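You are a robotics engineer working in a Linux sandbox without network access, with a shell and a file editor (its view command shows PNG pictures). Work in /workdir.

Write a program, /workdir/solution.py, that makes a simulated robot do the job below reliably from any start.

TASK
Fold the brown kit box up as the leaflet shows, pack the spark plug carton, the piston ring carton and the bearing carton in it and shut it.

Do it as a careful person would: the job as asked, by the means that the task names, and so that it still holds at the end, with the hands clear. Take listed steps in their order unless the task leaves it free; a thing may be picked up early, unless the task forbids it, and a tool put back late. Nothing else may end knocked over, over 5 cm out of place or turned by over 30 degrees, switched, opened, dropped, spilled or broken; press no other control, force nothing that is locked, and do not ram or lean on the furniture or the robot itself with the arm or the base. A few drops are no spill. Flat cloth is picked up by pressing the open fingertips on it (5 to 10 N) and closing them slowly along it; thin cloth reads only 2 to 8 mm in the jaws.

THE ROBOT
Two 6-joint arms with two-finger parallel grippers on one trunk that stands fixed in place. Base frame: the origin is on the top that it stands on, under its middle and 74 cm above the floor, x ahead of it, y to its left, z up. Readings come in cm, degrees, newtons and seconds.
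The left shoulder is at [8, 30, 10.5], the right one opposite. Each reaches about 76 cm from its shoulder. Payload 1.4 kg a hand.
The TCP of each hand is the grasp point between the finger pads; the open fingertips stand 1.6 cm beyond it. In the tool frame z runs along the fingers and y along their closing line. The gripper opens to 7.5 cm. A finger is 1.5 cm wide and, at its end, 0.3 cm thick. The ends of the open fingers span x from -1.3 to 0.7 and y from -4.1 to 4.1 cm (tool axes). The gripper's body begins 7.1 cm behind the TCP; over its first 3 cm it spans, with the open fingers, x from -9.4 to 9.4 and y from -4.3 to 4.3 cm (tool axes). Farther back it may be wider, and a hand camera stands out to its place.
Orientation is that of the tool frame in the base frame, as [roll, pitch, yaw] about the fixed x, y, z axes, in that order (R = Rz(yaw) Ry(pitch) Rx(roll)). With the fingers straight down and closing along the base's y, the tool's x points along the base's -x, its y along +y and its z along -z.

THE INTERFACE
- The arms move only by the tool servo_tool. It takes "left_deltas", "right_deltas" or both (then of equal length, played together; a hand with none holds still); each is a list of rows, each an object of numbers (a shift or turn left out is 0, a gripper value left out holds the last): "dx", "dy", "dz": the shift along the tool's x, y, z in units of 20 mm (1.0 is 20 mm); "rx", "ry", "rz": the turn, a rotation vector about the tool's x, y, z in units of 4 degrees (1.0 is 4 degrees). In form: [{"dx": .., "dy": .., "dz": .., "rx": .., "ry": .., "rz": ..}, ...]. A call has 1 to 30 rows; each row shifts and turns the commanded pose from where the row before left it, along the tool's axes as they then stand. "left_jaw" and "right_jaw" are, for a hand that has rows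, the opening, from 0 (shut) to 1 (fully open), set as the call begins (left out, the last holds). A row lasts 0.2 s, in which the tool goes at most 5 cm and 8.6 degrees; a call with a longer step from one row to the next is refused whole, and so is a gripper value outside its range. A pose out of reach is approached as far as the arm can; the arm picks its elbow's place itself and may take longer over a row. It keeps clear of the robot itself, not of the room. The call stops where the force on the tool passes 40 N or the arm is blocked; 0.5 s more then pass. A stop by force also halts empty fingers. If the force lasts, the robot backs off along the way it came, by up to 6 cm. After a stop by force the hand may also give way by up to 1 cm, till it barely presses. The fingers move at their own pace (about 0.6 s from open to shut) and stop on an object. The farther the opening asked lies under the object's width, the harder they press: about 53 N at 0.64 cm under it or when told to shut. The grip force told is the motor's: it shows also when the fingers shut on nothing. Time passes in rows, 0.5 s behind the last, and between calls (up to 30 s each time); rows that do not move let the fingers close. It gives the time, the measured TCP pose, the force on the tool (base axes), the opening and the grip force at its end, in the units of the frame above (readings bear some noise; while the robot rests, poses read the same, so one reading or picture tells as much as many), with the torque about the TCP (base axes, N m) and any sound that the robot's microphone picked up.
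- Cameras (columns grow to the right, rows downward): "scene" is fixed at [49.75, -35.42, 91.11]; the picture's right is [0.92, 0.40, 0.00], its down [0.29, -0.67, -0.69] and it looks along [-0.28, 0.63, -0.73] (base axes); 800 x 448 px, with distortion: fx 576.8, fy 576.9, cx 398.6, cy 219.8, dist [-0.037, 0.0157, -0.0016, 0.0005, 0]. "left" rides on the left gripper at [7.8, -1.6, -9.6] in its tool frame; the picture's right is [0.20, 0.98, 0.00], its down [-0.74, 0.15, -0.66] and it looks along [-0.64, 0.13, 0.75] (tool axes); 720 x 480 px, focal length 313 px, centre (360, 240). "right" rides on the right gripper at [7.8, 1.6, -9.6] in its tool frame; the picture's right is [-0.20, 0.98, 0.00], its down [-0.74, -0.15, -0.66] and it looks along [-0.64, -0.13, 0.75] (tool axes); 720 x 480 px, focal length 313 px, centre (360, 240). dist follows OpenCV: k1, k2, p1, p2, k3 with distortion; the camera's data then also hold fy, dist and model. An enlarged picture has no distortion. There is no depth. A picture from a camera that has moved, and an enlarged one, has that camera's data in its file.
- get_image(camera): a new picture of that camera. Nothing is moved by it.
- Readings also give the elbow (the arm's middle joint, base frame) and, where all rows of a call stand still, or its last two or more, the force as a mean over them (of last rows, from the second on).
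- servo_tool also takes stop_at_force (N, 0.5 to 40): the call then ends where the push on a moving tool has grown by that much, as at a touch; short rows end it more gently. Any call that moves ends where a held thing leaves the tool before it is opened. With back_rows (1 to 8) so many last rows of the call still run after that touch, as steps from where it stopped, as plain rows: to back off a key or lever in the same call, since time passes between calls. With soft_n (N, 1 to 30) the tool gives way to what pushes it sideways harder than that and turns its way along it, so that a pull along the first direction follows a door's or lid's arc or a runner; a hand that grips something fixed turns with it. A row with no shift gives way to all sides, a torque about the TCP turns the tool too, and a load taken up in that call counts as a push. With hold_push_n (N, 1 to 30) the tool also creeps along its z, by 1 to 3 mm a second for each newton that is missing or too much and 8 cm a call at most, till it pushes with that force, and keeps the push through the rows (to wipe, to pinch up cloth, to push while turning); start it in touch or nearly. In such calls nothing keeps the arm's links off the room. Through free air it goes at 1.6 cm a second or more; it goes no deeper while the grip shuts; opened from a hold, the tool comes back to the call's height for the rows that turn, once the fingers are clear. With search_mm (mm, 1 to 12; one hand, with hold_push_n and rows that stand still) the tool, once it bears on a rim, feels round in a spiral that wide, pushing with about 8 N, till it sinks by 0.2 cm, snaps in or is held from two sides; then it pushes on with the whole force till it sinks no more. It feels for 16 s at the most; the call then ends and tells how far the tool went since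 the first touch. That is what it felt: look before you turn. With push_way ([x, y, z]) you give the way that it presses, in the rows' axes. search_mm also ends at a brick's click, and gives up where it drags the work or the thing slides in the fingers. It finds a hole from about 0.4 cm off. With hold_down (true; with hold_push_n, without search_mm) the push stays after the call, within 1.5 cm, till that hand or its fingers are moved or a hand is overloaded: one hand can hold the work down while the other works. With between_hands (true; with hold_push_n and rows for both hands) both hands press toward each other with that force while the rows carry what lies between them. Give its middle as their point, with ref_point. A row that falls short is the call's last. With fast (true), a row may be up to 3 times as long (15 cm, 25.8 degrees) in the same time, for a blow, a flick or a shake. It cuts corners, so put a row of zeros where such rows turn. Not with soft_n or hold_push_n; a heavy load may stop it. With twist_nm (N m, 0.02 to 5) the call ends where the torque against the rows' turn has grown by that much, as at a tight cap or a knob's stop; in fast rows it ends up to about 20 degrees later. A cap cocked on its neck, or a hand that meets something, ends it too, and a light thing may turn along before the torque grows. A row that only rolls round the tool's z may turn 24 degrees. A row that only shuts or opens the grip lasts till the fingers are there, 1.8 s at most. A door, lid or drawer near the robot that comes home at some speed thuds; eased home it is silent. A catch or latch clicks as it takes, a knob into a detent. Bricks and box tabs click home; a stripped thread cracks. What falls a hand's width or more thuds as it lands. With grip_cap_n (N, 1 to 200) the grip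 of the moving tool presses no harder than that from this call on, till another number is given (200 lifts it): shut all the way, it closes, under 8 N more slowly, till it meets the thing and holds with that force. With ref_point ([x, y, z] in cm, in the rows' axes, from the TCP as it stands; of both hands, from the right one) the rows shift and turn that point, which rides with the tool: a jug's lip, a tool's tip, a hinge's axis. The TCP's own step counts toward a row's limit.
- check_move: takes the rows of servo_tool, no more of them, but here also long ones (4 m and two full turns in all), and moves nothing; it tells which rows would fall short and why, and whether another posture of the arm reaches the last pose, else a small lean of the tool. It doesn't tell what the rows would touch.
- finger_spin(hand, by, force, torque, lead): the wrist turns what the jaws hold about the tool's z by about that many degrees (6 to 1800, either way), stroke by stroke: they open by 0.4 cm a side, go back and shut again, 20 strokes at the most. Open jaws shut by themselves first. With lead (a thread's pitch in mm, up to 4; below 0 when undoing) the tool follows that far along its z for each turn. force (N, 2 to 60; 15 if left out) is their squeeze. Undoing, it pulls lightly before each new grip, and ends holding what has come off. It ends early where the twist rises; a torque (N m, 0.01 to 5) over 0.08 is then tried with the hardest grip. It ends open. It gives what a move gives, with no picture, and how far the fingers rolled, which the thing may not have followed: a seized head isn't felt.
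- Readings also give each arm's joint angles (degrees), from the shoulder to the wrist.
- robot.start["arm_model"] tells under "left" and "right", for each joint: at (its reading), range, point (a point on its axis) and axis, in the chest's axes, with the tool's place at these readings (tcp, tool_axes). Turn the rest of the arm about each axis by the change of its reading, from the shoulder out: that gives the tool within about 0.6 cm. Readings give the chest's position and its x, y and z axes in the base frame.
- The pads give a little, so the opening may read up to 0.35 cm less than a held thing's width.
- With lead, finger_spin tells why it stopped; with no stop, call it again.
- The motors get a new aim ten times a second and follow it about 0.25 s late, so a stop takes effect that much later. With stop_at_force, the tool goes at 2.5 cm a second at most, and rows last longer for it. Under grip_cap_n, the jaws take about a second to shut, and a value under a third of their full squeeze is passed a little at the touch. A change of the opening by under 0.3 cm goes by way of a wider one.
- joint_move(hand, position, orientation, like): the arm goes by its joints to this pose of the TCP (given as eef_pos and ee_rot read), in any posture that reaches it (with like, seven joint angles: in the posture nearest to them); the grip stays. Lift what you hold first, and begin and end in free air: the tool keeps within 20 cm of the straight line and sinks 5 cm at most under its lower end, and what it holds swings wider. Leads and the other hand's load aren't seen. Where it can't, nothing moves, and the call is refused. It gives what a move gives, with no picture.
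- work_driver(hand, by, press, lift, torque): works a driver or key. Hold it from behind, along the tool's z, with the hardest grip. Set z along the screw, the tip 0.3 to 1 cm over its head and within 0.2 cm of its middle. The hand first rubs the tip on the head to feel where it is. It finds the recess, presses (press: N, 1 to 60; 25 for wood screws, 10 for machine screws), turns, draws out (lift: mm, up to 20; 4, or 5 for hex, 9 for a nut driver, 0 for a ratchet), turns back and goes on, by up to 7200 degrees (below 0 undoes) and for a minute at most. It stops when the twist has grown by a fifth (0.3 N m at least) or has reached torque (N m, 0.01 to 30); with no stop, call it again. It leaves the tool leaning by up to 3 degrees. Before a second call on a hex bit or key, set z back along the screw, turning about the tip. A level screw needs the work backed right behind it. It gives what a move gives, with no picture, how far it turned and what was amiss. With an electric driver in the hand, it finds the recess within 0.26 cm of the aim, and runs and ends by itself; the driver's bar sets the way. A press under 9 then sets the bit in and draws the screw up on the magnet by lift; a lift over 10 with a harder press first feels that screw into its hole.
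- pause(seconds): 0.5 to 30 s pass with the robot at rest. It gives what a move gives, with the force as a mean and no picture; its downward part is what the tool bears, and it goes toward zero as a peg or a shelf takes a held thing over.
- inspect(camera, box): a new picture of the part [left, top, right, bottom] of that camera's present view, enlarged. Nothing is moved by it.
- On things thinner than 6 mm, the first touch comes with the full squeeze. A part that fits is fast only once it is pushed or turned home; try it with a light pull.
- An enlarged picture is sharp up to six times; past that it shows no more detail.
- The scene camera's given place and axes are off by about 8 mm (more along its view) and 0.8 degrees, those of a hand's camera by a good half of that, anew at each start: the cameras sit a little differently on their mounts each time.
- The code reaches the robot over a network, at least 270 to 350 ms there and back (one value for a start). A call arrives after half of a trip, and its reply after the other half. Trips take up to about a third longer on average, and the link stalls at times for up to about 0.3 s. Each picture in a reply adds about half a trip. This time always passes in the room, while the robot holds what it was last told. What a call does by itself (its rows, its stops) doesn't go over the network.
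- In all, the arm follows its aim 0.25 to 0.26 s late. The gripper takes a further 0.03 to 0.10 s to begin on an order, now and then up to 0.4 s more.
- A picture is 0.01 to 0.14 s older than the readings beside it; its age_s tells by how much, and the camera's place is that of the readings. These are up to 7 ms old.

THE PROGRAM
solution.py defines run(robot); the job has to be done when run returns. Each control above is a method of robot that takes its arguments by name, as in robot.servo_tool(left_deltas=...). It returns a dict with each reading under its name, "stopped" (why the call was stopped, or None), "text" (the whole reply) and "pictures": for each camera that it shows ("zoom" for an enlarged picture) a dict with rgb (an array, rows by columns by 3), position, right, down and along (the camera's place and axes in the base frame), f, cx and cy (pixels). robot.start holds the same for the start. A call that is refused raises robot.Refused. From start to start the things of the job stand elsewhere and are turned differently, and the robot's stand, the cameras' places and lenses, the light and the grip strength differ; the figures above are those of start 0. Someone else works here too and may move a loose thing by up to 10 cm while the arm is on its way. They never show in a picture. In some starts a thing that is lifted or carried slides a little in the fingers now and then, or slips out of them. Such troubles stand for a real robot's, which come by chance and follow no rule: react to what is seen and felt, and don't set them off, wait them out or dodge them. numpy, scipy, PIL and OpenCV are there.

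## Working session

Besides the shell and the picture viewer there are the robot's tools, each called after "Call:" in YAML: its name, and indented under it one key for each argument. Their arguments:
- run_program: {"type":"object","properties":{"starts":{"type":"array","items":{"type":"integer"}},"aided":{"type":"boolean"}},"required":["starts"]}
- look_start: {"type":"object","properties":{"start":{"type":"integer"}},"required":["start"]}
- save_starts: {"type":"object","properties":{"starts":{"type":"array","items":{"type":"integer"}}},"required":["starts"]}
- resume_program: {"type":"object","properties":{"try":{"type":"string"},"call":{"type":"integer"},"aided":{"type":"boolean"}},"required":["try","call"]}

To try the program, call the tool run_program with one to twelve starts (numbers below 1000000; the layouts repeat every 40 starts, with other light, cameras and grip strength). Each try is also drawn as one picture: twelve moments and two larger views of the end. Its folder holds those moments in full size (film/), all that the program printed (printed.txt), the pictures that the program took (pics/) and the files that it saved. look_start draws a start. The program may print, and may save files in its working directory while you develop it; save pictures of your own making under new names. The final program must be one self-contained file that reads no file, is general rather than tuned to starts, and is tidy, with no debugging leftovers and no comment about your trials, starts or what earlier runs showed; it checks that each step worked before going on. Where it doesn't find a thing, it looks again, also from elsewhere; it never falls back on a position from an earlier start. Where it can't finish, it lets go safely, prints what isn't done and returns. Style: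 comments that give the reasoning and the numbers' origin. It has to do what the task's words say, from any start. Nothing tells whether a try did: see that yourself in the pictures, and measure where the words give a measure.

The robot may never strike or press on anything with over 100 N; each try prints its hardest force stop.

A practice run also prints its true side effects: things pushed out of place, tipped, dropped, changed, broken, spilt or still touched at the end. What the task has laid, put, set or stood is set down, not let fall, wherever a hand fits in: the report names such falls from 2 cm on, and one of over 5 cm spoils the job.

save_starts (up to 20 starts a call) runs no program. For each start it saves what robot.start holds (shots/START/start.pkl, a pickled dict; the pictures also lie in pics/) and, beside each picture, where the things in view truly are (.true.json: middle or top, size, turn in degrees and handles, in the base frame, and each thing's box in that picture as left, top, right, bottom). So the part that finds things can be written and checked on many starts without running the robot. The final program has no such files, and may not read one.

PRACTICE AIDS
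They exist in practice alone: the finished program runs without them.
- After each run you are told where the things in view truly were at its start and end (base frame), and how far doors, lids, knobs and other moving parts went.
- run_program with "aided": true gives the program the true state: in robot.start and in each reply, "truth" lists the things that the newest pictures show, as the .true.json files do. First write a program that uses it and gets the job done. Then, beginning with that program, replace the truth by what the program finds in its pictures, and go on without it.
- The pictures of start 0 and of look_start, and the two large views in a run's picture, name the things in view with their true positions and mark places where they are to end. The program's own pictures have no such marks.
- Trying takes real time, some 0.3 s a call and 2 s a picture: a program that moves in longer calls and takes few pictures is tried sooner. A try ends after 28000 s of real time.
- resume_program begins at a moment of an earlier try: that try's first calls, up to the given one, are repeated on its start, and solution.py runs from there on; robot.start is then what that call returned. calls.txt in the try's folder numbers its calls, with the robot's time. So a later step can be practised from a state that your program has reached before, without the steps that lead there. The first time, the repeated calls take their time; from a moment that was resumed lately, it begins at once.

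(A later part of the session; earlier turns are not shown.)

```bash
cd /workdir; python3 cl.py 60:65:572:598
```

```text
60:65:572:598
  572 r [[-10.18,19.52,3.66],[-6.21,19.53,3.09]] z [-0.14,-0.2,-0.97] o 4.01 F [1,1,-1] T [-0.02,0.01,-0.02] g 0 q [47,-1,122,39,95,-15]
  573 r [[-10.35,19.51,7.54],[-6.34,19.51,7.37]] z [-0.04,-0.21,-0.98] o 4.01 F [1,-1,-1] T [-0.01,0.04,-0.03] g 0 q [43,-2,113,50,89,-18]
  574 r [[-2.7,11.04,14.18],[-3.22,14.98,13.7]] z [-0.1,-0.13,-0.99] o 4.01 F [-0,3,-0] T [-0.03,-0.02,-0.07] g 0 q [65,3,95,67,96,-93]
  576 r [[-10.9,19.73,8.75],[-7.4,19.74,9.01]] z [0.08,0.01,-1] o 3.51 F [1,2,-0] T [0.01,0.04,0.05] g 0 q [40,12,96,68,86,-21]
  578 r [[-10.97,19.56,7.06],[-7.47,19.57,7.32]] z [0.07,0,-1] o 3.51 F [-0,-1,1] T [0.03,0.03,0.03] g 0 q [40,12,99,64,86,-21]
  579 r [[-10.52,19.73,2.36],[-7.01,19.74,2.41]] z [0.02,0.01,-1] o 3.51 F [-0,-1,1] T [0.01,-0.02,0.03] g 0 q [43,13,109,52,89,-18]
  580 r [-8.72,19.75,2.38] z [0.02,0.01,-1] o 0.21 F [1,-0,2] T [-0.08,-0.07,0.06] g 52 q [43,13,109,52,89,-18]
  581 l [[4.02,-14.17,28.82],[1.71,-14.84,30.61]] z [-0.62,0.06,-0.78] o 3.0 F [-1,-0,0] T [0.02,-0.02,-0.01] g 0 q [13,-15,84,76,77,-88]
  581 r [-5.83,18.95,1.06] z [-0.9,0,-0.44] o 0.21 F [0,-2,7] T [0.68,-0.03,-0.09] g 52 q [78,34,110,61,149,38]
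  583 r [-7.78,19.47,2.58] z [-0.35,-0.01,-0.94] o 0.21 F [0,1,-0] T [-0.03,-0.02,-0.03] g 52 q [57,10,115,46,110,-5]
  584 r [[-10.24,19.54,3.71],[-6.28,19.56,3.12]] z [-0.15,-0.01,-0.99] o 4.01 F [1,1,-0] T [-0.03,0.03,-0.01] g 0 q [49,9,111,50,98,-12]
  585 r [[-10.22,19.79,7.42],[-6.22,19.81,7.25]] z [-0.04,0,-1] o 4.01 F [1,2,-1] T [-0.03,0.04,0.01] g 0 q [45,9,102,61,92,-16]
  586 r [[-3.24,11.2,14.47],[-3.7,15.15,13.95]] z [-0.1,-0.14,-0.99] o 4.01 F [-0,2,-1] T [-0.04,-0.05,-0.05] g 0 q [64,3,95,67,96,-93]
  588 r [[-11.07,19.69,8.91],[-7.57,19.7,9.22]] z [0.09,0.01,-1] o 3.51 F [1,2,-1] T [-0.01,0.04,-0.01] g 0 q [40,13,94,68,86,-21]
  590 r [[-11.04,19.62,7.09],[-7.54,19.63,7.39]] z [0.09,0.01,-1] o 3.51 F [-0,-1,1] T [0.05,-0.05,0] g 0 q [40,13,98,64,86,-21]
  591 r [[-10.51,19.48,2.25],[-7,19.5,2.37]] z [0.03,0,-1] o 3.51 F [-0,0,2] T [0.01,-0.03,0.05] g 0 q [43,14,108,52,88,-19]
  592 r [-8.69,19.63,2.11] z [0.04,0.02,-1] o 0.21 F [-0,1,0] T [-0.06,-0.01,0.03] g 52 q [43,14,108,52,88,-18]
  593 r [-5.88,18.83,1.07] z [-0.9,0,-0.44] o 0.21 F [1,-3,7] T [0.8,-0.02,0.02] g 52 q [78,35,109,61,149,38]
  595 r [-7.8,19.56,2.38] z [-0.34,-0,-0.94] o 0.21 F [1,1,-0] T [-0.09,-0.03,-0.06] g 52 q [57,11,115,46,110,-5]
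  596 r [[-10.16,19.62,3.79],[-6.2,19.62,3.18]] z [-0.15,-0,-0.99] o 4.01 F [0,2,-0] T [-0.02,-0.01,0] g 0 q [50,10,111,51,98,-12]
  597 r [[-10.32,19.9,7.54],[-6.31,19.9,7.38]] z [-0.04,0.01,-1] o 4.01 F [1,-1,-3] T [-0.03,0.05,-0.05] g 0 q [46,9,102,62,92,-15]
  598 r [[-3.29,11.39,14.52],[-3.75,15.34,14.01]] z [-0.1,-0.14,-0.99] o 4.01 F [-1,1,-2] T [-0.03,-0.04,-0.03] g 0 q [65,3,95,67,96,-93]
```

```bash
cd /workdir; cat src/a_arm.py src/b_box.py
```

```text
"""Folds the brown kit box up, packs the three cartons and shuts the lid.

The hands' cameras match a hinged model of the box to its edges, which gives its place and the angle of every
crease. Each fold is a short script in the box's frame. It is played where the arms have room for it, if need be
after sliding the box there, and is then checked by sight and repeated as needed. The joints are soft, so a force
is had by aiming beyond the point of touch.

Lengths are in cm, angles in degrees, forces in N. A pose is a 4 x 4 matrix.
"""
import itertools
import re
from collections import Counter, namedtuple
from contextlib import suppress
from functools import cached_property, partial

import cv2
import numpy as np
from scipy import ndimage
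from scipy.spatial.transform import Rotation

# ---------------------------------------------------------------- geometry

X, Y, Z = np.eye(3)


def vec(*values):
    return np.array(values, float)


def choices(*lists):
    return list(itertools.product(*lists))


def first(values):
    return values[0]


def rot(axis, angle):
    return cv2.Rodrigues(np.radians(angle) * np.asarray(axis, float))[0]


def pose(axes=np.eye(3), place=(0, 0, 0)):
    T = np.eye(4)
    T[:3, :3], T[:3, 3] = axes, place
    return T


def planar(x, y, yaw):
    return pose(rot(Z, yaw), (x, y, 0))


def place_of(T):
    return vec(T[0, 3], T[1, 3], atan2(T[1, 0], T[0, 0]))


def misplaced(error):
    """The pose for a shift and a rotation vector."""
    return pose(rot(error[3:], 1), error[:3])


def apply(T, points):
    return np.asarray(points, float) @ T[:3, :3].T + T[:3, 3]


def wrap(angle, period=360):
    return (angle + period / 2) % period - period / 2


def turn_vector(A, B):
    """The turn from pose A to pose B, about A's axes."""
    return Rotation.from_matrix(A[:3, :3].T @ B[:3, :3]).as_rotvec(degrees=True)


def between(A, B, share):
    return pose(A[:3, :3] @ rot(turn_vector(A, B), share), A[:3, 3] + share * (B[:3, 3] - A[:3, 3]))


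def sin(angle):
    return np.sin(np.radians(angle))


def cos(angle):
    return np.cos(np.radians(angle))


def atan2(y, x):
    return np.degrees(np.arctan2(y, x))


# ---------------------------------------------------------------- the arms

HANDS = ("left", "right")
SIDE = {"left": 1, "right": -1}
OTHER = {"left": "right", "right": "left"}
TIP = 1.6  # from the TCP to the fingertips
OPEN = 7.5
# The work keeps to this side of x = 44: farther out the bench ends, or the leaflet leans back.
FAR_LIMIT = 44

# Link lengths and joint ranges as robot.start["arm_model"] gives them. Both arms
# are written with the left arm's signs; the third of the seven readings never moves.
UPPER_ARM, FOREARM, FOREARM_KINK, WRIST, HAND_Z, HAND_X = 26.4, 25.23, 13.76, 7.4, 16.6, 4.4
JOINT_MIN = vec(-148, -88, 2, -88, 2, -118)
JOINT_MAX = vec(173, 118, 175, 88, 178, 118)
# N m per radian: the ratio of the torque readings to the joints' distance from their aim.
STIFFNESS = vec(80, 80, 80, 10, 10, 10)
# How far friction keeps each joint behind its aim in free air.
FRICTION_LAG = vec(0.2, 0.6, 0.4, 0.4, 0.4, 0.25)


def arm_root(hand):
    return vec(6, 30 * SIDE[hand], 10.5)


def joints(T, hand):
    """Joint angles for a TCP pose, or for many. Out of reach, the elbow comes out straight."""
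    T = np.asarray(T)
    wrist = T[..., :3, :] @ vec(-HAND_X, 0, -HAND_Z, 1) - arm_root(hand)
    heading = atan2(wrist[..., 1], wrist[..., 0])
    # The parts of the tool's three axes that point away from the root, across that and up.
    ahead, aside, up = np.moveaxis(T[..., :3, :3], (-2, -1), (0, 1))
    out, across = cos(heading) * ahead + sin(heading) * aside, cos(heading) * aside - sin(heading) * ahead
    pitch = atan2(out[2], -up[2])
    swing = atan2(across[2], np.hypot(out[2], up[2]))
    unrolled = -cos(pitch) * out - sin(pitch) * up
    roll = atan2(unrolled[1], unrolled[0])
    far, high = np.hypot(wrist[..., 0], wrist[..., 1]) - 2 - WRIST * sin(pitch), wrist[..., 2] + WRIST * cos(pitch)
    bend = (far ** 2 + high ** 2 - UPPER_ARM ** 2 - FOREARM ** 2) / (2 * UPPER_ARM * FOREARM)
    bend = np.degrees(np.arccos(np.clip(bend, -1, 1)))
    shoulder = atan2(far, high) - atan2(FOREARM * sin(bend), UPPER_ARM + FOREARM * cos(bend))
    elbow, side = bend + FOREARM_KINK, SIDE[hand]
    return np.stack([-side * heading, shoulder, elbow, 180 - pitch - shoulder - elbow, 90 + side * swing, side * roll], -1)


def link_frames(q, hand):
    """Frames (n, 7, 3, 4) of the root and the six links; mirror images for the right arm."""
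    q = np.atleast_2d(q)[:, :, None]
    out, across = cos(q[:, 0]) * X - sin(q[:, 0]) * Y, sin(q[:, 0]) * X + cos(q[:, 0]) * Y

    def tilted(angle):
        return sin(angle) * out + cos(angle) * Z

    upper, fore, last = np.cumsum(q[:, 1:4], 1).transpose(1, 0, 2)
    root = arm_root("left") + 0 * out
    shoulder = root + 2 * out
    elbow = shoulder + UPPER_ARM * tilted(upper)
    knuckle = elbow + FOREARM * tilted(fore - FOREARM_KINK)
    wrist = knuckle + WRIST * tilted(last)
    z = sin(q[:, 4]) * tilted(last) - cos(q[:, 4]) * across
    unrolled = tilted(last + 90)
    x = cos(q[:, 5]) * unrolled - sin(q[:, 5]) * np.cross(z, unrolled)
    links = [(X + 0 * out, Z + 0 * out, root), (out, Z + 0 * out, root),
             (tilted(upper + 90), tilted(upper), shoulder), (tilted(fore + 90), tilted(fore), elbow),
             (unrolled, tilted(last), knuckle), (unrolled, z, wrist), (x, z, wrist + HAND_Z * z + HAND_X * x)]
    frames = np.stack([np.stack([a, np.cross(c, a), c, p], 2) for a, c, p in links], 1)
    frames[:, :, 1] *= SIDE[hand]
    return frames


def tool_pose(q, hand):
    frame = link_frames(q, hand)[0, 6]
    return pose(frame[:, :3] * (1, SIDE[hand], 1), frame[:, 3])


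def sag(q):
    """How far the arm's weight bends the joints beyond their readings; fitted to pictures of the flat blank."""
    lever = sin(q[1:4].sum())
    return vec(0, 0.5 * sin(q[1]), 0.3 * lever, 0.8 * lever, 0.4 * cos(q[4]), 0)


def true_pose(q, errors, hand):
    """The TCP for read joint angles, given the errors of the six joints' zeros and of the root's place."""
    return misplaced(errors[6:12]) @ tool_pose(q + errors[:6] + sag(q), hand)


def reading_for(T, errors, hand):
    """The joint readings that put the TCP truly at T."""
    q = joints(np.linalg.inv(misplaced(errors[6:12])) @ T, hand) - errors[:6]
    return q - sag(q)


def give(q, hand, force, point):
    """How far the aim must lie beyond the postures q for the soft joints to push with force at a point of the tool."""
    point = np.c_[np.atleast_2d(point) * (1, SIDE[hand], 1), np.ones(len(q))]
    places = [np.einsum("nij,nj->ni", link_frames(q + nudge, hand)[:, 6], point) for nudge in (0, *0.01 * np.eye(6))]
    torques = np.stack([((place - places[0]) / 100 / np.radians(0.01) * force).sum(1) for place in places[1:]], 1)
    return np.degrees(torques / STIFFNESS)


# Balls (link, x, y, z, radius) that wrap both arms' feet, the pole between them, one arm, its hand and camera
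# and, last, its open fingers. Their sizes are fitted to where check_move says that the arm meets the robot.
BALLS = np.array(
    [(0, 0, y + aside, -7.3, 4.7 if aside else 6) for y, aside in choices((0, -60), (0, 7.3, -7.3))]
    + [(0, -6, -30, z - 10.5, 5 if z < 9 else 2.5) for z in range(4, 50, 4)] + [(0, 0, -60, 0, 7), (1, 1, 0, -0.3, 6)]
    + [(2, 0, 0, z, 4) for z in (0, 5, 10, 15, 20)] + [(2, 0, y, 26.4, 4) for y in (-1.5, 1.5)]
    + [(3, -3, 0, 2, 4)] + [(3, -6, 0, z, 3.2) for z in (6, 10, 14, 18)]
    + [(3, -6, y, 24.5, 3.2) for y in (-1.3, 1.3)]
    + [(4, 0, 0, 2, 3.2), (4, -4, 0, 3.5, 3), (4, -7, 0, 7.4, 3.2), (4, -4, 0, 7.4, 3.2)]
    + [(5, 0, 0, 0, 3.3), (5, 0, 0, 3, 3.2), (6, -4.4, 0, -11, 3.4)]
    + [(6, x, y, -8.6, 2.3) for x in (-7.5, -4, -0.5) for y in (-2.3, 2.3)]
    + [(6, 8.5, -2, -11, 2.1), (6, 4, -1, -12, 1.5)]
    + [(6, -2.5, y, -5.5, 2.2) for y in (-4, 4)] + [(6, 0, 0, 0, 1)]
    + [(6, x, y * side, z, radius) for side in (-1, 1)
       for x, y, z, radius in ((-0.7, 3.8, -0.2, 1.1), (-0.6, 4.6, -4.4, 1.5), (-7.2, 4.1, -6.5, 2.4))], float)
BALL_LINK, BALL_RADIUS = BALLS[:, 0].astype(int), BALLS[:, 4]
SPREAD = np.arange(len(BALLS)) >= len(BALLS) - 6
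BULKY = (BALL_LINK > 2) & ((BALL_LINK < 6) | (BALLS[:, 3] < -7))  # from the forearm to the fingers' roots
ARM_BALLS, BODY_BALLS = BALL_LINK > 1, BALL_LINK < 3
# The distance at which two balls touch, for the pairs that count: an arm's hand against its own root and upper
# arm, all of it against the rest of the robot. Where the hands work together, their scripts keep the fingers apart.
TOUCH = np.add.outer(BALL_RADIUS, BALL_RADIUS)
OWN_TOUCH = np.where((BALL_LINK[:, None] > 4) | (BALLS[:, 2] < -20), TOUCH, -99)[ARM_BALLS][:, BODY_BALLS]
ARMS_TOUCH = np.where((np.minimum.outer(BALL_LINK, BALL_LINK) > 3) & (SPREAD | SPREAD[:, None]),
                      -99, TOUCH)[ARM_BALLS][:, ARM_BALLS]


def ball_centres(q, hand):
    return (link_frames(q, hand)[:, BALL_LINK] @ np.insert(BALLS[:, 1:4, None], 3, 1, 1))[..., 0]


def least_gap(these, those, touch):
    """For each posture the least distance between two sets of points, less that at which each pair touches."""
    squares = (these ** 2).sum(2)[:, :, None] + (those ** 2).sum(2)[:, None] - 2 * these @ those.transpose(0, 2, 1)
    return (np.sqrt(abs(squares)) - touch).min((1, 2), initial=99)


def own_room(q, hand, only_aimed=False):
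    """For each posture the least room, in cm, to the joints' stops (4 degrees count 1), to full stretch,
    to the robot itself and, if the arm really gets there, to what stands round the work."""
    q = np.atleast_2d(q)
    bend = q[:, 2] - FOREARM_KINK
    slack = UPPER_ARM + FOREARM - np.hypot(UPPER_ARM + FOREARM * cos(bend), FOREARM * sin(bend))
    room = np.minimum(np.minimum(q - JOINT_MIN, JOINT_MAX - q).min(1) / 4, slack)
    fit = room > 0
    centres = ball_centres(q[fit], hand)
    own = least_gap(centres[:, ARM_BALLS], centres[:, BODY_BALLS], OWN_TOUCH)
    beyond = FAR_LIMIT + 3.5 + 0.6 * centres[..., 2] - centres[..., 0] - BALL_RADIUS
    above = 5 * (centres[..., 2] - BALL_RADIUS + 1)[:, BULKY]  # heights are known much better than the rest
    room[fit] = np.minimum(room[fit], own if only_aimed else np.c_[own, beyond, above].min(1))
    return room


def arms_gap(q):
    """The gap between the two arms, less 1 cm for their corners; q gives each one posture, or one for every moment."""
    return least_gap(*(ball_centres(q[hand], hand)[:, ARM_BALLS] for hand in HANDS), ARMS_TOUCH) - 1


def wrist_gap(q, hand, points):
    """For each posture the gap between the wrist, with the gripper's body and the camera, and its own set of points."""
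    wrist = BULKY & (BALL_LINK > 3)
    return least_gap(points, ball_centres(q, hand)[:, wrist], BALL_RADIUS[wrist])


def finger_room(T, opening, points):
    """How far the nearest point lies outside the fingers: wedges, straight toward the camera and slanted away from it."""
    x, y, z = apply(np.linalg.inv(T), points).T
    back, outside = TIP - z, abs(y) - opening / 2
    return np.max([-back, x - 0.7, -0.7 * (x + 0.6 + 0.9 * back), -outside, outside - 0.3 - 0.25 * back], 0).min()


# ---------------------------------------------------------------- the things

# Measured on rectified pictures of the flat blank. Its frame stands under the middle of
# the floor, with y from the front wall to the lid. The creases lie in the card's mid-plane.
CARD = 0.3
HALF_WIDTH, HALF_DEPTH, WALL = 9.15, 6.9, 5.31


def both_halves(half):
    return half + [(-x, y) for x, y in reversed(half)]


def blank_panels():
    """name: (parent, middle of the crease, heading from the crease into the panel, outline)."""
    panels = {
        "floor": (None, (0, 0), 0, both_halves([(9.15, -6.9), (9.15, 6.9)])),
        "front wall": ("floor", (0, -6.9), -90, both_halves([(9.25, -12.21), (9.25, -6.9)])),
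        "wall top": ("front wall", (0, -12.21), -90, both_halves([(8.85, -12.88), (8.85, -12.21)])),
        "inner wall": ("wall top", (0, -12.88), -90, both_halves([(8.55, -17.95), (8.82, -12.88)])),
        "back wall": ("floor", (0, 6.9), 90, both_halves([(9.15, 6.9), (9.15, 12.22)])),
        "lid": ("back wall", (0, 12.22), 90, both_halves([(8.68, 12.22), (8.68, 25.02)])),
        "lid flap": ("lid", (0, 25.02), 90, both_halves([(8.2, 25.02), (7.05, 29.5)])),
    }
    wall = vec((9.15, -6.57), (14.46, -6.57), (14.46, 6.57), (9.15, 6.57))
    ear = vec((9.4, 6.57), (14.3, 6.57), (14.3, 10.55), (13.25, 12.55), (9.4, 12.55))
    wing = vec((8.7, 12.9), (10.3, 13.7), (11.7, 15.2), (13.2, 17.8), (13.2, 22.55), (8.7, 24.3))
    for side, s in (("left", -1), ("right", 1)):
        panels[f"{side} side"] = ("floor", (9.15 * s, 0), 90 - 90 * s, (wall * (s, 1))[::s])
        panels[f"{side} lid wing"] = ("lid", (8.68 * s, 20.2), 90 - 90 * s, (wing * (s, 1))[::s])
        for end, e in (("front", -1), ("back", 1)):
            panels[f"{side} {end} ear"] = (f"{side} side", (11.85 * s, 6.57 * e), 90 * e, (ear * (s, e))[::s * e])
    return panels


PANELS = blank_panels()
FOLDS = list(PANELS)[1:]
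FRONT, BACK = ("front wall", "wall top", "inner wall"), ("back wall", "lid", "lid flap")
SIDES, WINGS = ("left side", "right side"), ("left lid wing", "right lid wing")
# A crease's frame: x into the unfolded panel, y along the crease, z to the inside of the box.
CREASES = {name: pose(rot(Z, heading), (*middle, CARD / 2)) for name, (_, middle, heading, _) in PANELS.items()}
WIDTHS = {name: max((outline - vec(*middle)) @ vec(cos(heading), sin(heading)))
          for name, (_, middle, heading, outline) in PANELS.items()}


def swung_by(names):
    """For each panel, whether it moves when one of these creases is folded."""
    swung = {None: False}
    for name, (parent, *_) in PANELS.items():
        swung[name] = name in names or swung[parent]
    return np.array([swung[name] for name in PANELS])


def within(outline, points, margin=0):
    """Whether points lie in a convex outline that runs anticlockwise."""
    along = np.roll(outline, -1, 0) - outline
    outward = along[:, ::-1] * (1, -1) / np.linalg.norm(along, axis=1)[:, None]
    return (points @ outward.T < (outline * outward).sum(1) + margin).all(-1)


def edge_samples():
    """Points every 5 mm round each panel: the panel's number, the point, the way out and the crease there, or 0."""
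    samples = []
    for number, (*_, outline) in enumerate(PANELS.values()):
        for start, end in zip(outline, np.roll(outline, -1, 0)):
            length = np.linalg.norm(end - start)
            outward = (end - start)[::-1] * (1, -1) / length
            for point in np.linspace(start, end, int(2 * length) + 1)[1:-1]:
                on_tab = point[1] < -17.9 and 3.1 < abs(point[0]) < 7
                crease = [max(number, other) for other, panel in enumerate(PANELS.values())
                          if within(panel[3], point + 0.05 * outward)]
                if not on_tab:
                    samples.append((number, (*point, CARD / 2, 1), (*outward, 0, 0), sum(crease)))
    return map(np.array, zip(*samples))


EDGE_PANEL, EDGE_POINT, EDGE_OUTWARD, EDGE_CREASE = edge_samples()


class Box:
    """Where the box stands (x, y, heading) and how far each crease is folded."""
    colour, level, period = "brown", CARD, 360

    def __init__(self, place, angles=None):
        self.place = vec(*place)
        self.angles = {**dict.fromkeys(FOLDS, 0.0), **(angles or {})}
        self.frame = planar(*place)

    @cached_property
    def panels(self):
        """For each panel the pose that takes the points of the flat blank to where they are now."""
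        panels = {"floor": self.frame}
        for name in FOLDS:
            fold = CREASES[name] @ pose(rot(-Y, self.angles[name])) @ np.linalg.inv(CREASES[name])
            panels[name] = panels[PANELS[name][0]] @ fold
        return panels

    def crease(self, name):
        return self.panels[PANELS[name][0]] @ CREASES[name]

    def at(self, place):
        return Box(place, self.angles)

    def folded(self, angles):
        return Box(self.place, {**self.angles, **angles})

    def pieces(self, names=PANELS):
        return [apply(self.panels[name], np.insert(PANELS[name][3], 2, CARD / 2, 1)) for name in names]

    def standing(self, but=()):
        """Points along the edges that stand off the bench, but for those that move with the named creases.
        The wings are the lowest panels; the wrist just passes over one while it folds the other."""
        points = self.edge_points()[(EDGE_CREASE == 0) & ~swung_by((*but, *WINGS))[EDGE_PANEL]]
        return points[points[:, 2] > 1.5][::4]

    def edge_points(self, panel=EDGE_PANEL, points=EDGE_POINT):
        return np.einsum("nij,nj->ni", vec(*self.panels.values())[panel, :3], points)


class Block:
    """The tray or a carton; foot is the height that it lies at."""
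    period = 90  # the turn after which it looks much the same

    def __init__(self, colour, size, place=(26, 0, 0), foot=0.3):
        self.colour, self.size, self.place, self.foot = colour, vec(*size), vec(*place), foot
        self.frame, self.level = planar(*place), foot + size[2] / 2

    def at(self, place):
        return Block(self.colour, self.size, place, self.foot)

    def pieces(self, count=2):
        steps = np.linspace(-0.5, 0.5, count)
        return [apply(self.frame, choices(steps, steps, (0, 1)) * self.size + self.foot * Z)]

    def distance(self, points):
        return (abs(apply(np.linalg.inv(self.frame), points)) - self.size / 2)[..., :2].max(-1)


TRAY = Block("black", (13, 25, 1), foot=0)
CARTONS = {"spark plug carton": Block("yellow", (8.6, 2.2, 2.2)),
           "piston ring carton": Block("blue", (5.6, 5.6, 1.7)),
           "bearing carton": Block("green", (4.4, 3.4, 2))}
```

```bash
cd /workdir; cat src/c_rig.py
```

```text
# ---------------------------------------------------------------- moving


class Trouble(Exception):
    """A move that did not go as planned; the step may be tried again."""


def wrist_terms(T, hand):
    """Bearing, distance and height of the fingertips from the arm's root; the wrist's pitch, swing and roll."""
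    q, tip = joints(T, hand), apply(T, TIP * Z) - arm_root(hand) * (1, 1, 0)
    return vec(-SIDE[hand] * atan2(tip[1], tip[0]), np.hypot(*tip[:2]), tip[2], 180 - q[1:4].sum(), q[4], q[5])


def from_wrist_terms(terms, hand):
    """The pose for wrist_terms. High up the wrist cannot point down, so the fingers tip outward as needed."""
    bearing, distance, height, pitch, swing, roll = terms
    for pitch in pitch + np.arange(0, 90, 2):
        frames = link_frames(vec(0, 0, 90, 90 - pitch, swing, roll), "left")[0]
        aside = (frames[6] @ vec(0, 0, TIP, 1) - frames[5, :, 3])[1]
        heading = bearing + np.degrees(np.arcsin(np.clip(aside / distance, -1, 1)))
        axes = tool_pose(vec(heading, 0, 90, 90 - pitch, swing, roll), hand)[:3, :3]
        tip = arm_root(hand) * (1, 1, 0) + vec(distance * cos(bearing), -SIDE[hand] * distance * sin(bearing), height)
        T = pose(axes, tip - TIP * axes[:, 2])
        if joints(T, hand)[3] < JOINT_MAX[3] - 6:
            break
    return T


def parked(hand):
    return from_wrist_terms(vec(-10, 28, 15, 10, 90, 0), hand)


def row_shares(A, B, opening, step, turn):
    """The shares of the way from A to B at which its rows end. The fingertips go down to the bench
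    at 2 cm a second; at 5 the bump alone can pass the 40 N that stop a move."""
    shares = np.linspace(0, 1, 41)
    start, end = (apply(T, TIP * Z)[2] - abs(T[2, 1]) * opening / 2 for T in (A, B))
    landing = -np.diff(np.clip(start + shares * (end - start), -0.7, 1.4)) / 0.4
    plain = max(np.linalg.norm((B - A)[:3, 3]) / step, np.linalg.norm(turn_vector(A, B)) / turn, 0.1)
    rows = np.cumsum([0, *np.maximum(plain * np.diff(shares), landing)])
    return np.interp(np.linspace(0, rows[-1], int(rows[-1]) + 2)[1:], rows, shares)


def detours():
    """Bulges for a way in wrist terms, the smallest first."""
    bulges = np.random.default_rng(0).uniform((-45, -10, 0, -25, -30, -40), (20, 14, 10, 30, 30, 40), (60, 6))
    return bulges * np.linspace(0, 1, 60)[:, None] ** 0.5


class Arms:
    """Moves the hands through true poses. For each arm it keeps the errors of its readings, the joint readings that it
    aims at, the lead that makes up for friction, and the pose that the rows sent so far add up to."""

    def __init__(self, robot):
        self.robot, self.reply = robot, robot.start
        self.errors = {hand: np.zeros(12) for hand in HANDS}
        self.aim = {hand: self.read_joints(hand) for hand in HANDS}
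        self.sent = {hand: tool_pose(self.aim[hand], hand) for hand in HANDS}
        self.lead = {hand: np.zeros(6) for hand in HANDS}
        self.gains = {hand: [] for hand in HANDS}
        self.shut = dict.fromkeys(HANDS, False)
        self.heard = ""
        self.safe_height = 9

    def read_joints(self, hand):
        axes = Rotation.from_euler("xyz", self.reply[hand + "_ee_rot"], degrees=True).as_matrix()
        return joints(pose(axes, self.reply[hand + "_eef_pos"]), hand)

    def posture(self, hand):
        return joints(self.pose(hand), hand)

    def pose(self, hand):
        return true_pose(self.read_joints(hand), self.errors[hand], hand)

    def aimed(self, hand):
        return true_pose(self.aim[hand], self.errors[hand], hand)

    def opening(self, hand):
        return self.reply[hand + "_opening"]

    def height(self, hand):
        return apply(self.pose(hand), TIP * Z)[2]

    def move(self, hand, way=(), jaw=None, grip=None, step=3.0, turn=7.0, still=0):
        """Leads a hand through a list of poses, by step cm and turn degrees a row at most.
        Jaw is the opening in cm, set as the move begins."""
        way, path = [self.aimed(hand), *(way or [self.aimed(hand)])], []
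        for A, B in zip(way, way[1:]):
            path += [between(A, B, share) for share in row_shares(A, B, self.opening(hand), step, turn)]
        path += path[-1:] * still
        orders = {"grip_cap_n": grip} if grip else {}
        if jaw is not None:
            # Jaws that let go open wider than what they hold, also if that is thicker than expected.
            least = self.opening(hand) + 1 if jaw and self.shut[hand] else 0
            orders[hand + "_jaw"], self.shut[hand] = float(min(max(jaw, least) / OPEN, 1)), not jaw
        while path:
            self.reply = self.robot.servo_tool(**orders, **{hand + "_deltas": [self.row(hand, T) for T in path[:30]]})
            self.heard += self.reply["text"]
            stopped = self.reply["stopped"] or "out of reach" in self.reply["text"] and "a pose was out of reach"
            path = path[self.carry_on(stopped, OTHER[hand]) if stopped else 30:]

    def carry_on(self, stopped, resting):
        """Any stop lets both hands go slack where they are. Card that folds in the jaws can pass for a thing
        that left them; then the resting hand takes up its load again and the move goes on. Gives the rows done."""
        aim = self.aimed(resting)
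        for hand in HANDS:
            busy = abs(self.aim[hand] - self.read_joints(hand)).max() > 1.2 or hand != resting
            self.gains[hand] = [1 / count for count in range(1, 7)] if busy else []
            self.aim[hand], self.lead[hand] = self.read_joints(hand), np.zeros(6)
            self.sent[hand] = tool_pose(self.aim[hand], hand)
        if "left the tool" not in stopped:
            raise Trouble(stopped)
        self.move(resting, [aim])
        row = re.search(r"row (\d+)", stopped)
        return int(row[1]) - 1 if row else 30

    def row(self, hand, T):
        """The next row toward T. Each joint's aim leads by its friction lag, the way it last went."""
        q = reading_for(T, self.errors[hand], hand)
        change = np.clip(2 * (q - self.aim[hand]), -FRICTION_LAG, FRICTION_LAG)
        limit = np.maximum(FRICTION_LAG, abs(self.lead[hand]) - abs(q - self.aim[hand]) / 30)
        self.lead[hand] = np.clip(self.lead[hand] + change, -limit, limit)
        self.aim[hand], last = q, self.sent[hand]
        goal = tool_pose(np.clip(q + self.lead[hand], JOINT_MIN + 1, JOINT_MAX - 1), hand)
        shift, turn = last[:3, :3].T @ (goal - last)[:3, 3], turn_vector(last, goal)
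        # A row may go 5 cm and 8.6 degrees; what is over is made up in the next.
        shift, turn = shift / max(1, np.linalg.norm(shift) / 4.9), turn / max(1, np.linalg.norm(turn) / 8.5)
        self.sent[hand] = last @ pose(rot(turn, 1), shift)
        return dict(zip(("dx", "dy", "dz", "rx", "ry", "rz"), map(float, (*shift / 2, *turn / 4))))

    def settle(self, hand):
        """Friction varies, and leaves the fingers some 3 mm off. This leads each joint on by what it lacks."""
        for attempt in range(2):
            if np.linalg.norm((self.aimed(hand) - self.pose(hand))[:3, 3]) < 0.15:
                return
            miss, lead = self.aim[hand] - self.read_joints(hand), self.lead[hand]
            needed = np.sign(miss) * np.clip((lead + miss) * np.sign(miss), 0.7 * FRICTION_LAG, 1.5)
            self.lead[hand] = np.where(abs(miss) > 0.08, needed, lead)
            self.move(hand)

    def route(self, hand, goal):
        """A way to goal, or to over it, with the fingertips at a safe height, and its room to the robot and the other arm."""
        start, end = wrist_terms(self.aimed(hand), hand), wrist_terms(goal, hand)
        other = self.posture(OTHER[hand])
        best = (-np.inf, None)
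        for bulge in detours():
            count = 3 + int(max((abs(end - start) + 3 * abs(bulge)) * (2, 3, 1, 1, 1, 1))) // 18
            way = []
            for share in np.linspace(0, 1, count):
                terms = start + share * (end - start)
                terms[2] = max(terms[2], self.safe_height)
                way.append(from_wrist_terms(terms + sin(180 * share) * bulge, hand))
            q = np.array([joints(T, hand) for T in way])
            rooms = np.minimum(own_room(q, hand), arms_gap({hand: q, OTHER[hand]: other}))
            # No way can have more room than its ends.
            room = rooms.min() + max(0, 1.5 - min(rooms[[0, -1]]))
            if room > best[0] + 0.2:
                best = (room, way)
            if room > 1.4:
                break
        return best[1], best[0]

    def travel(self, hand, goal, jaw=None):
        way, room = self.route(hand, goal)
        if room < 0:
            raise Trouble(f"the {hand} hand has no free way")
        self.move(hand, way, jaw, step=4.5, turn=8)
        if self.gains[hand]:
            self.recover_command(hand, self.gains[hand].pop(0))

    def recover_command(self, hand, gain):
        """Rows start from the robot's commanded pose. A stop sets that to where the hand is just then, which may be
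        1.5 cm from where it is read afterwards. At rest in free air the reading shows it again, but for friction."""
        self.move(hand)
        lag = np.clip(self.lead[hand], -FRICTION_LAG, FRICTION_LAG)
        self.sent[hand] = between(self.sent[hand], tool_pose(self.read_joints(hand) + lag, hand), gain)

    def park(self, hand):
        if abs(joints(parked(hand), hand) - self.posture(hand)).max() > 5:
            self.travel(hand, parked(hand))

    def back_off(self):
        """Opens the jaws a little and draws each low hand out along its fingers, or else straight up."""
        for hand in HANDS:
            T, opening = self.pose(hand), max(3, self.opening(hand) + 1)
            for way in (Z - 4 * T[:3, 2], 5 * Z) if self.height(hand) < self.safe_height else ():
                goal = pose(place=way) @ T
                with suppress(Trouble):
                    self.move(hand, [goal], opening, step=0.8)
                    break
```

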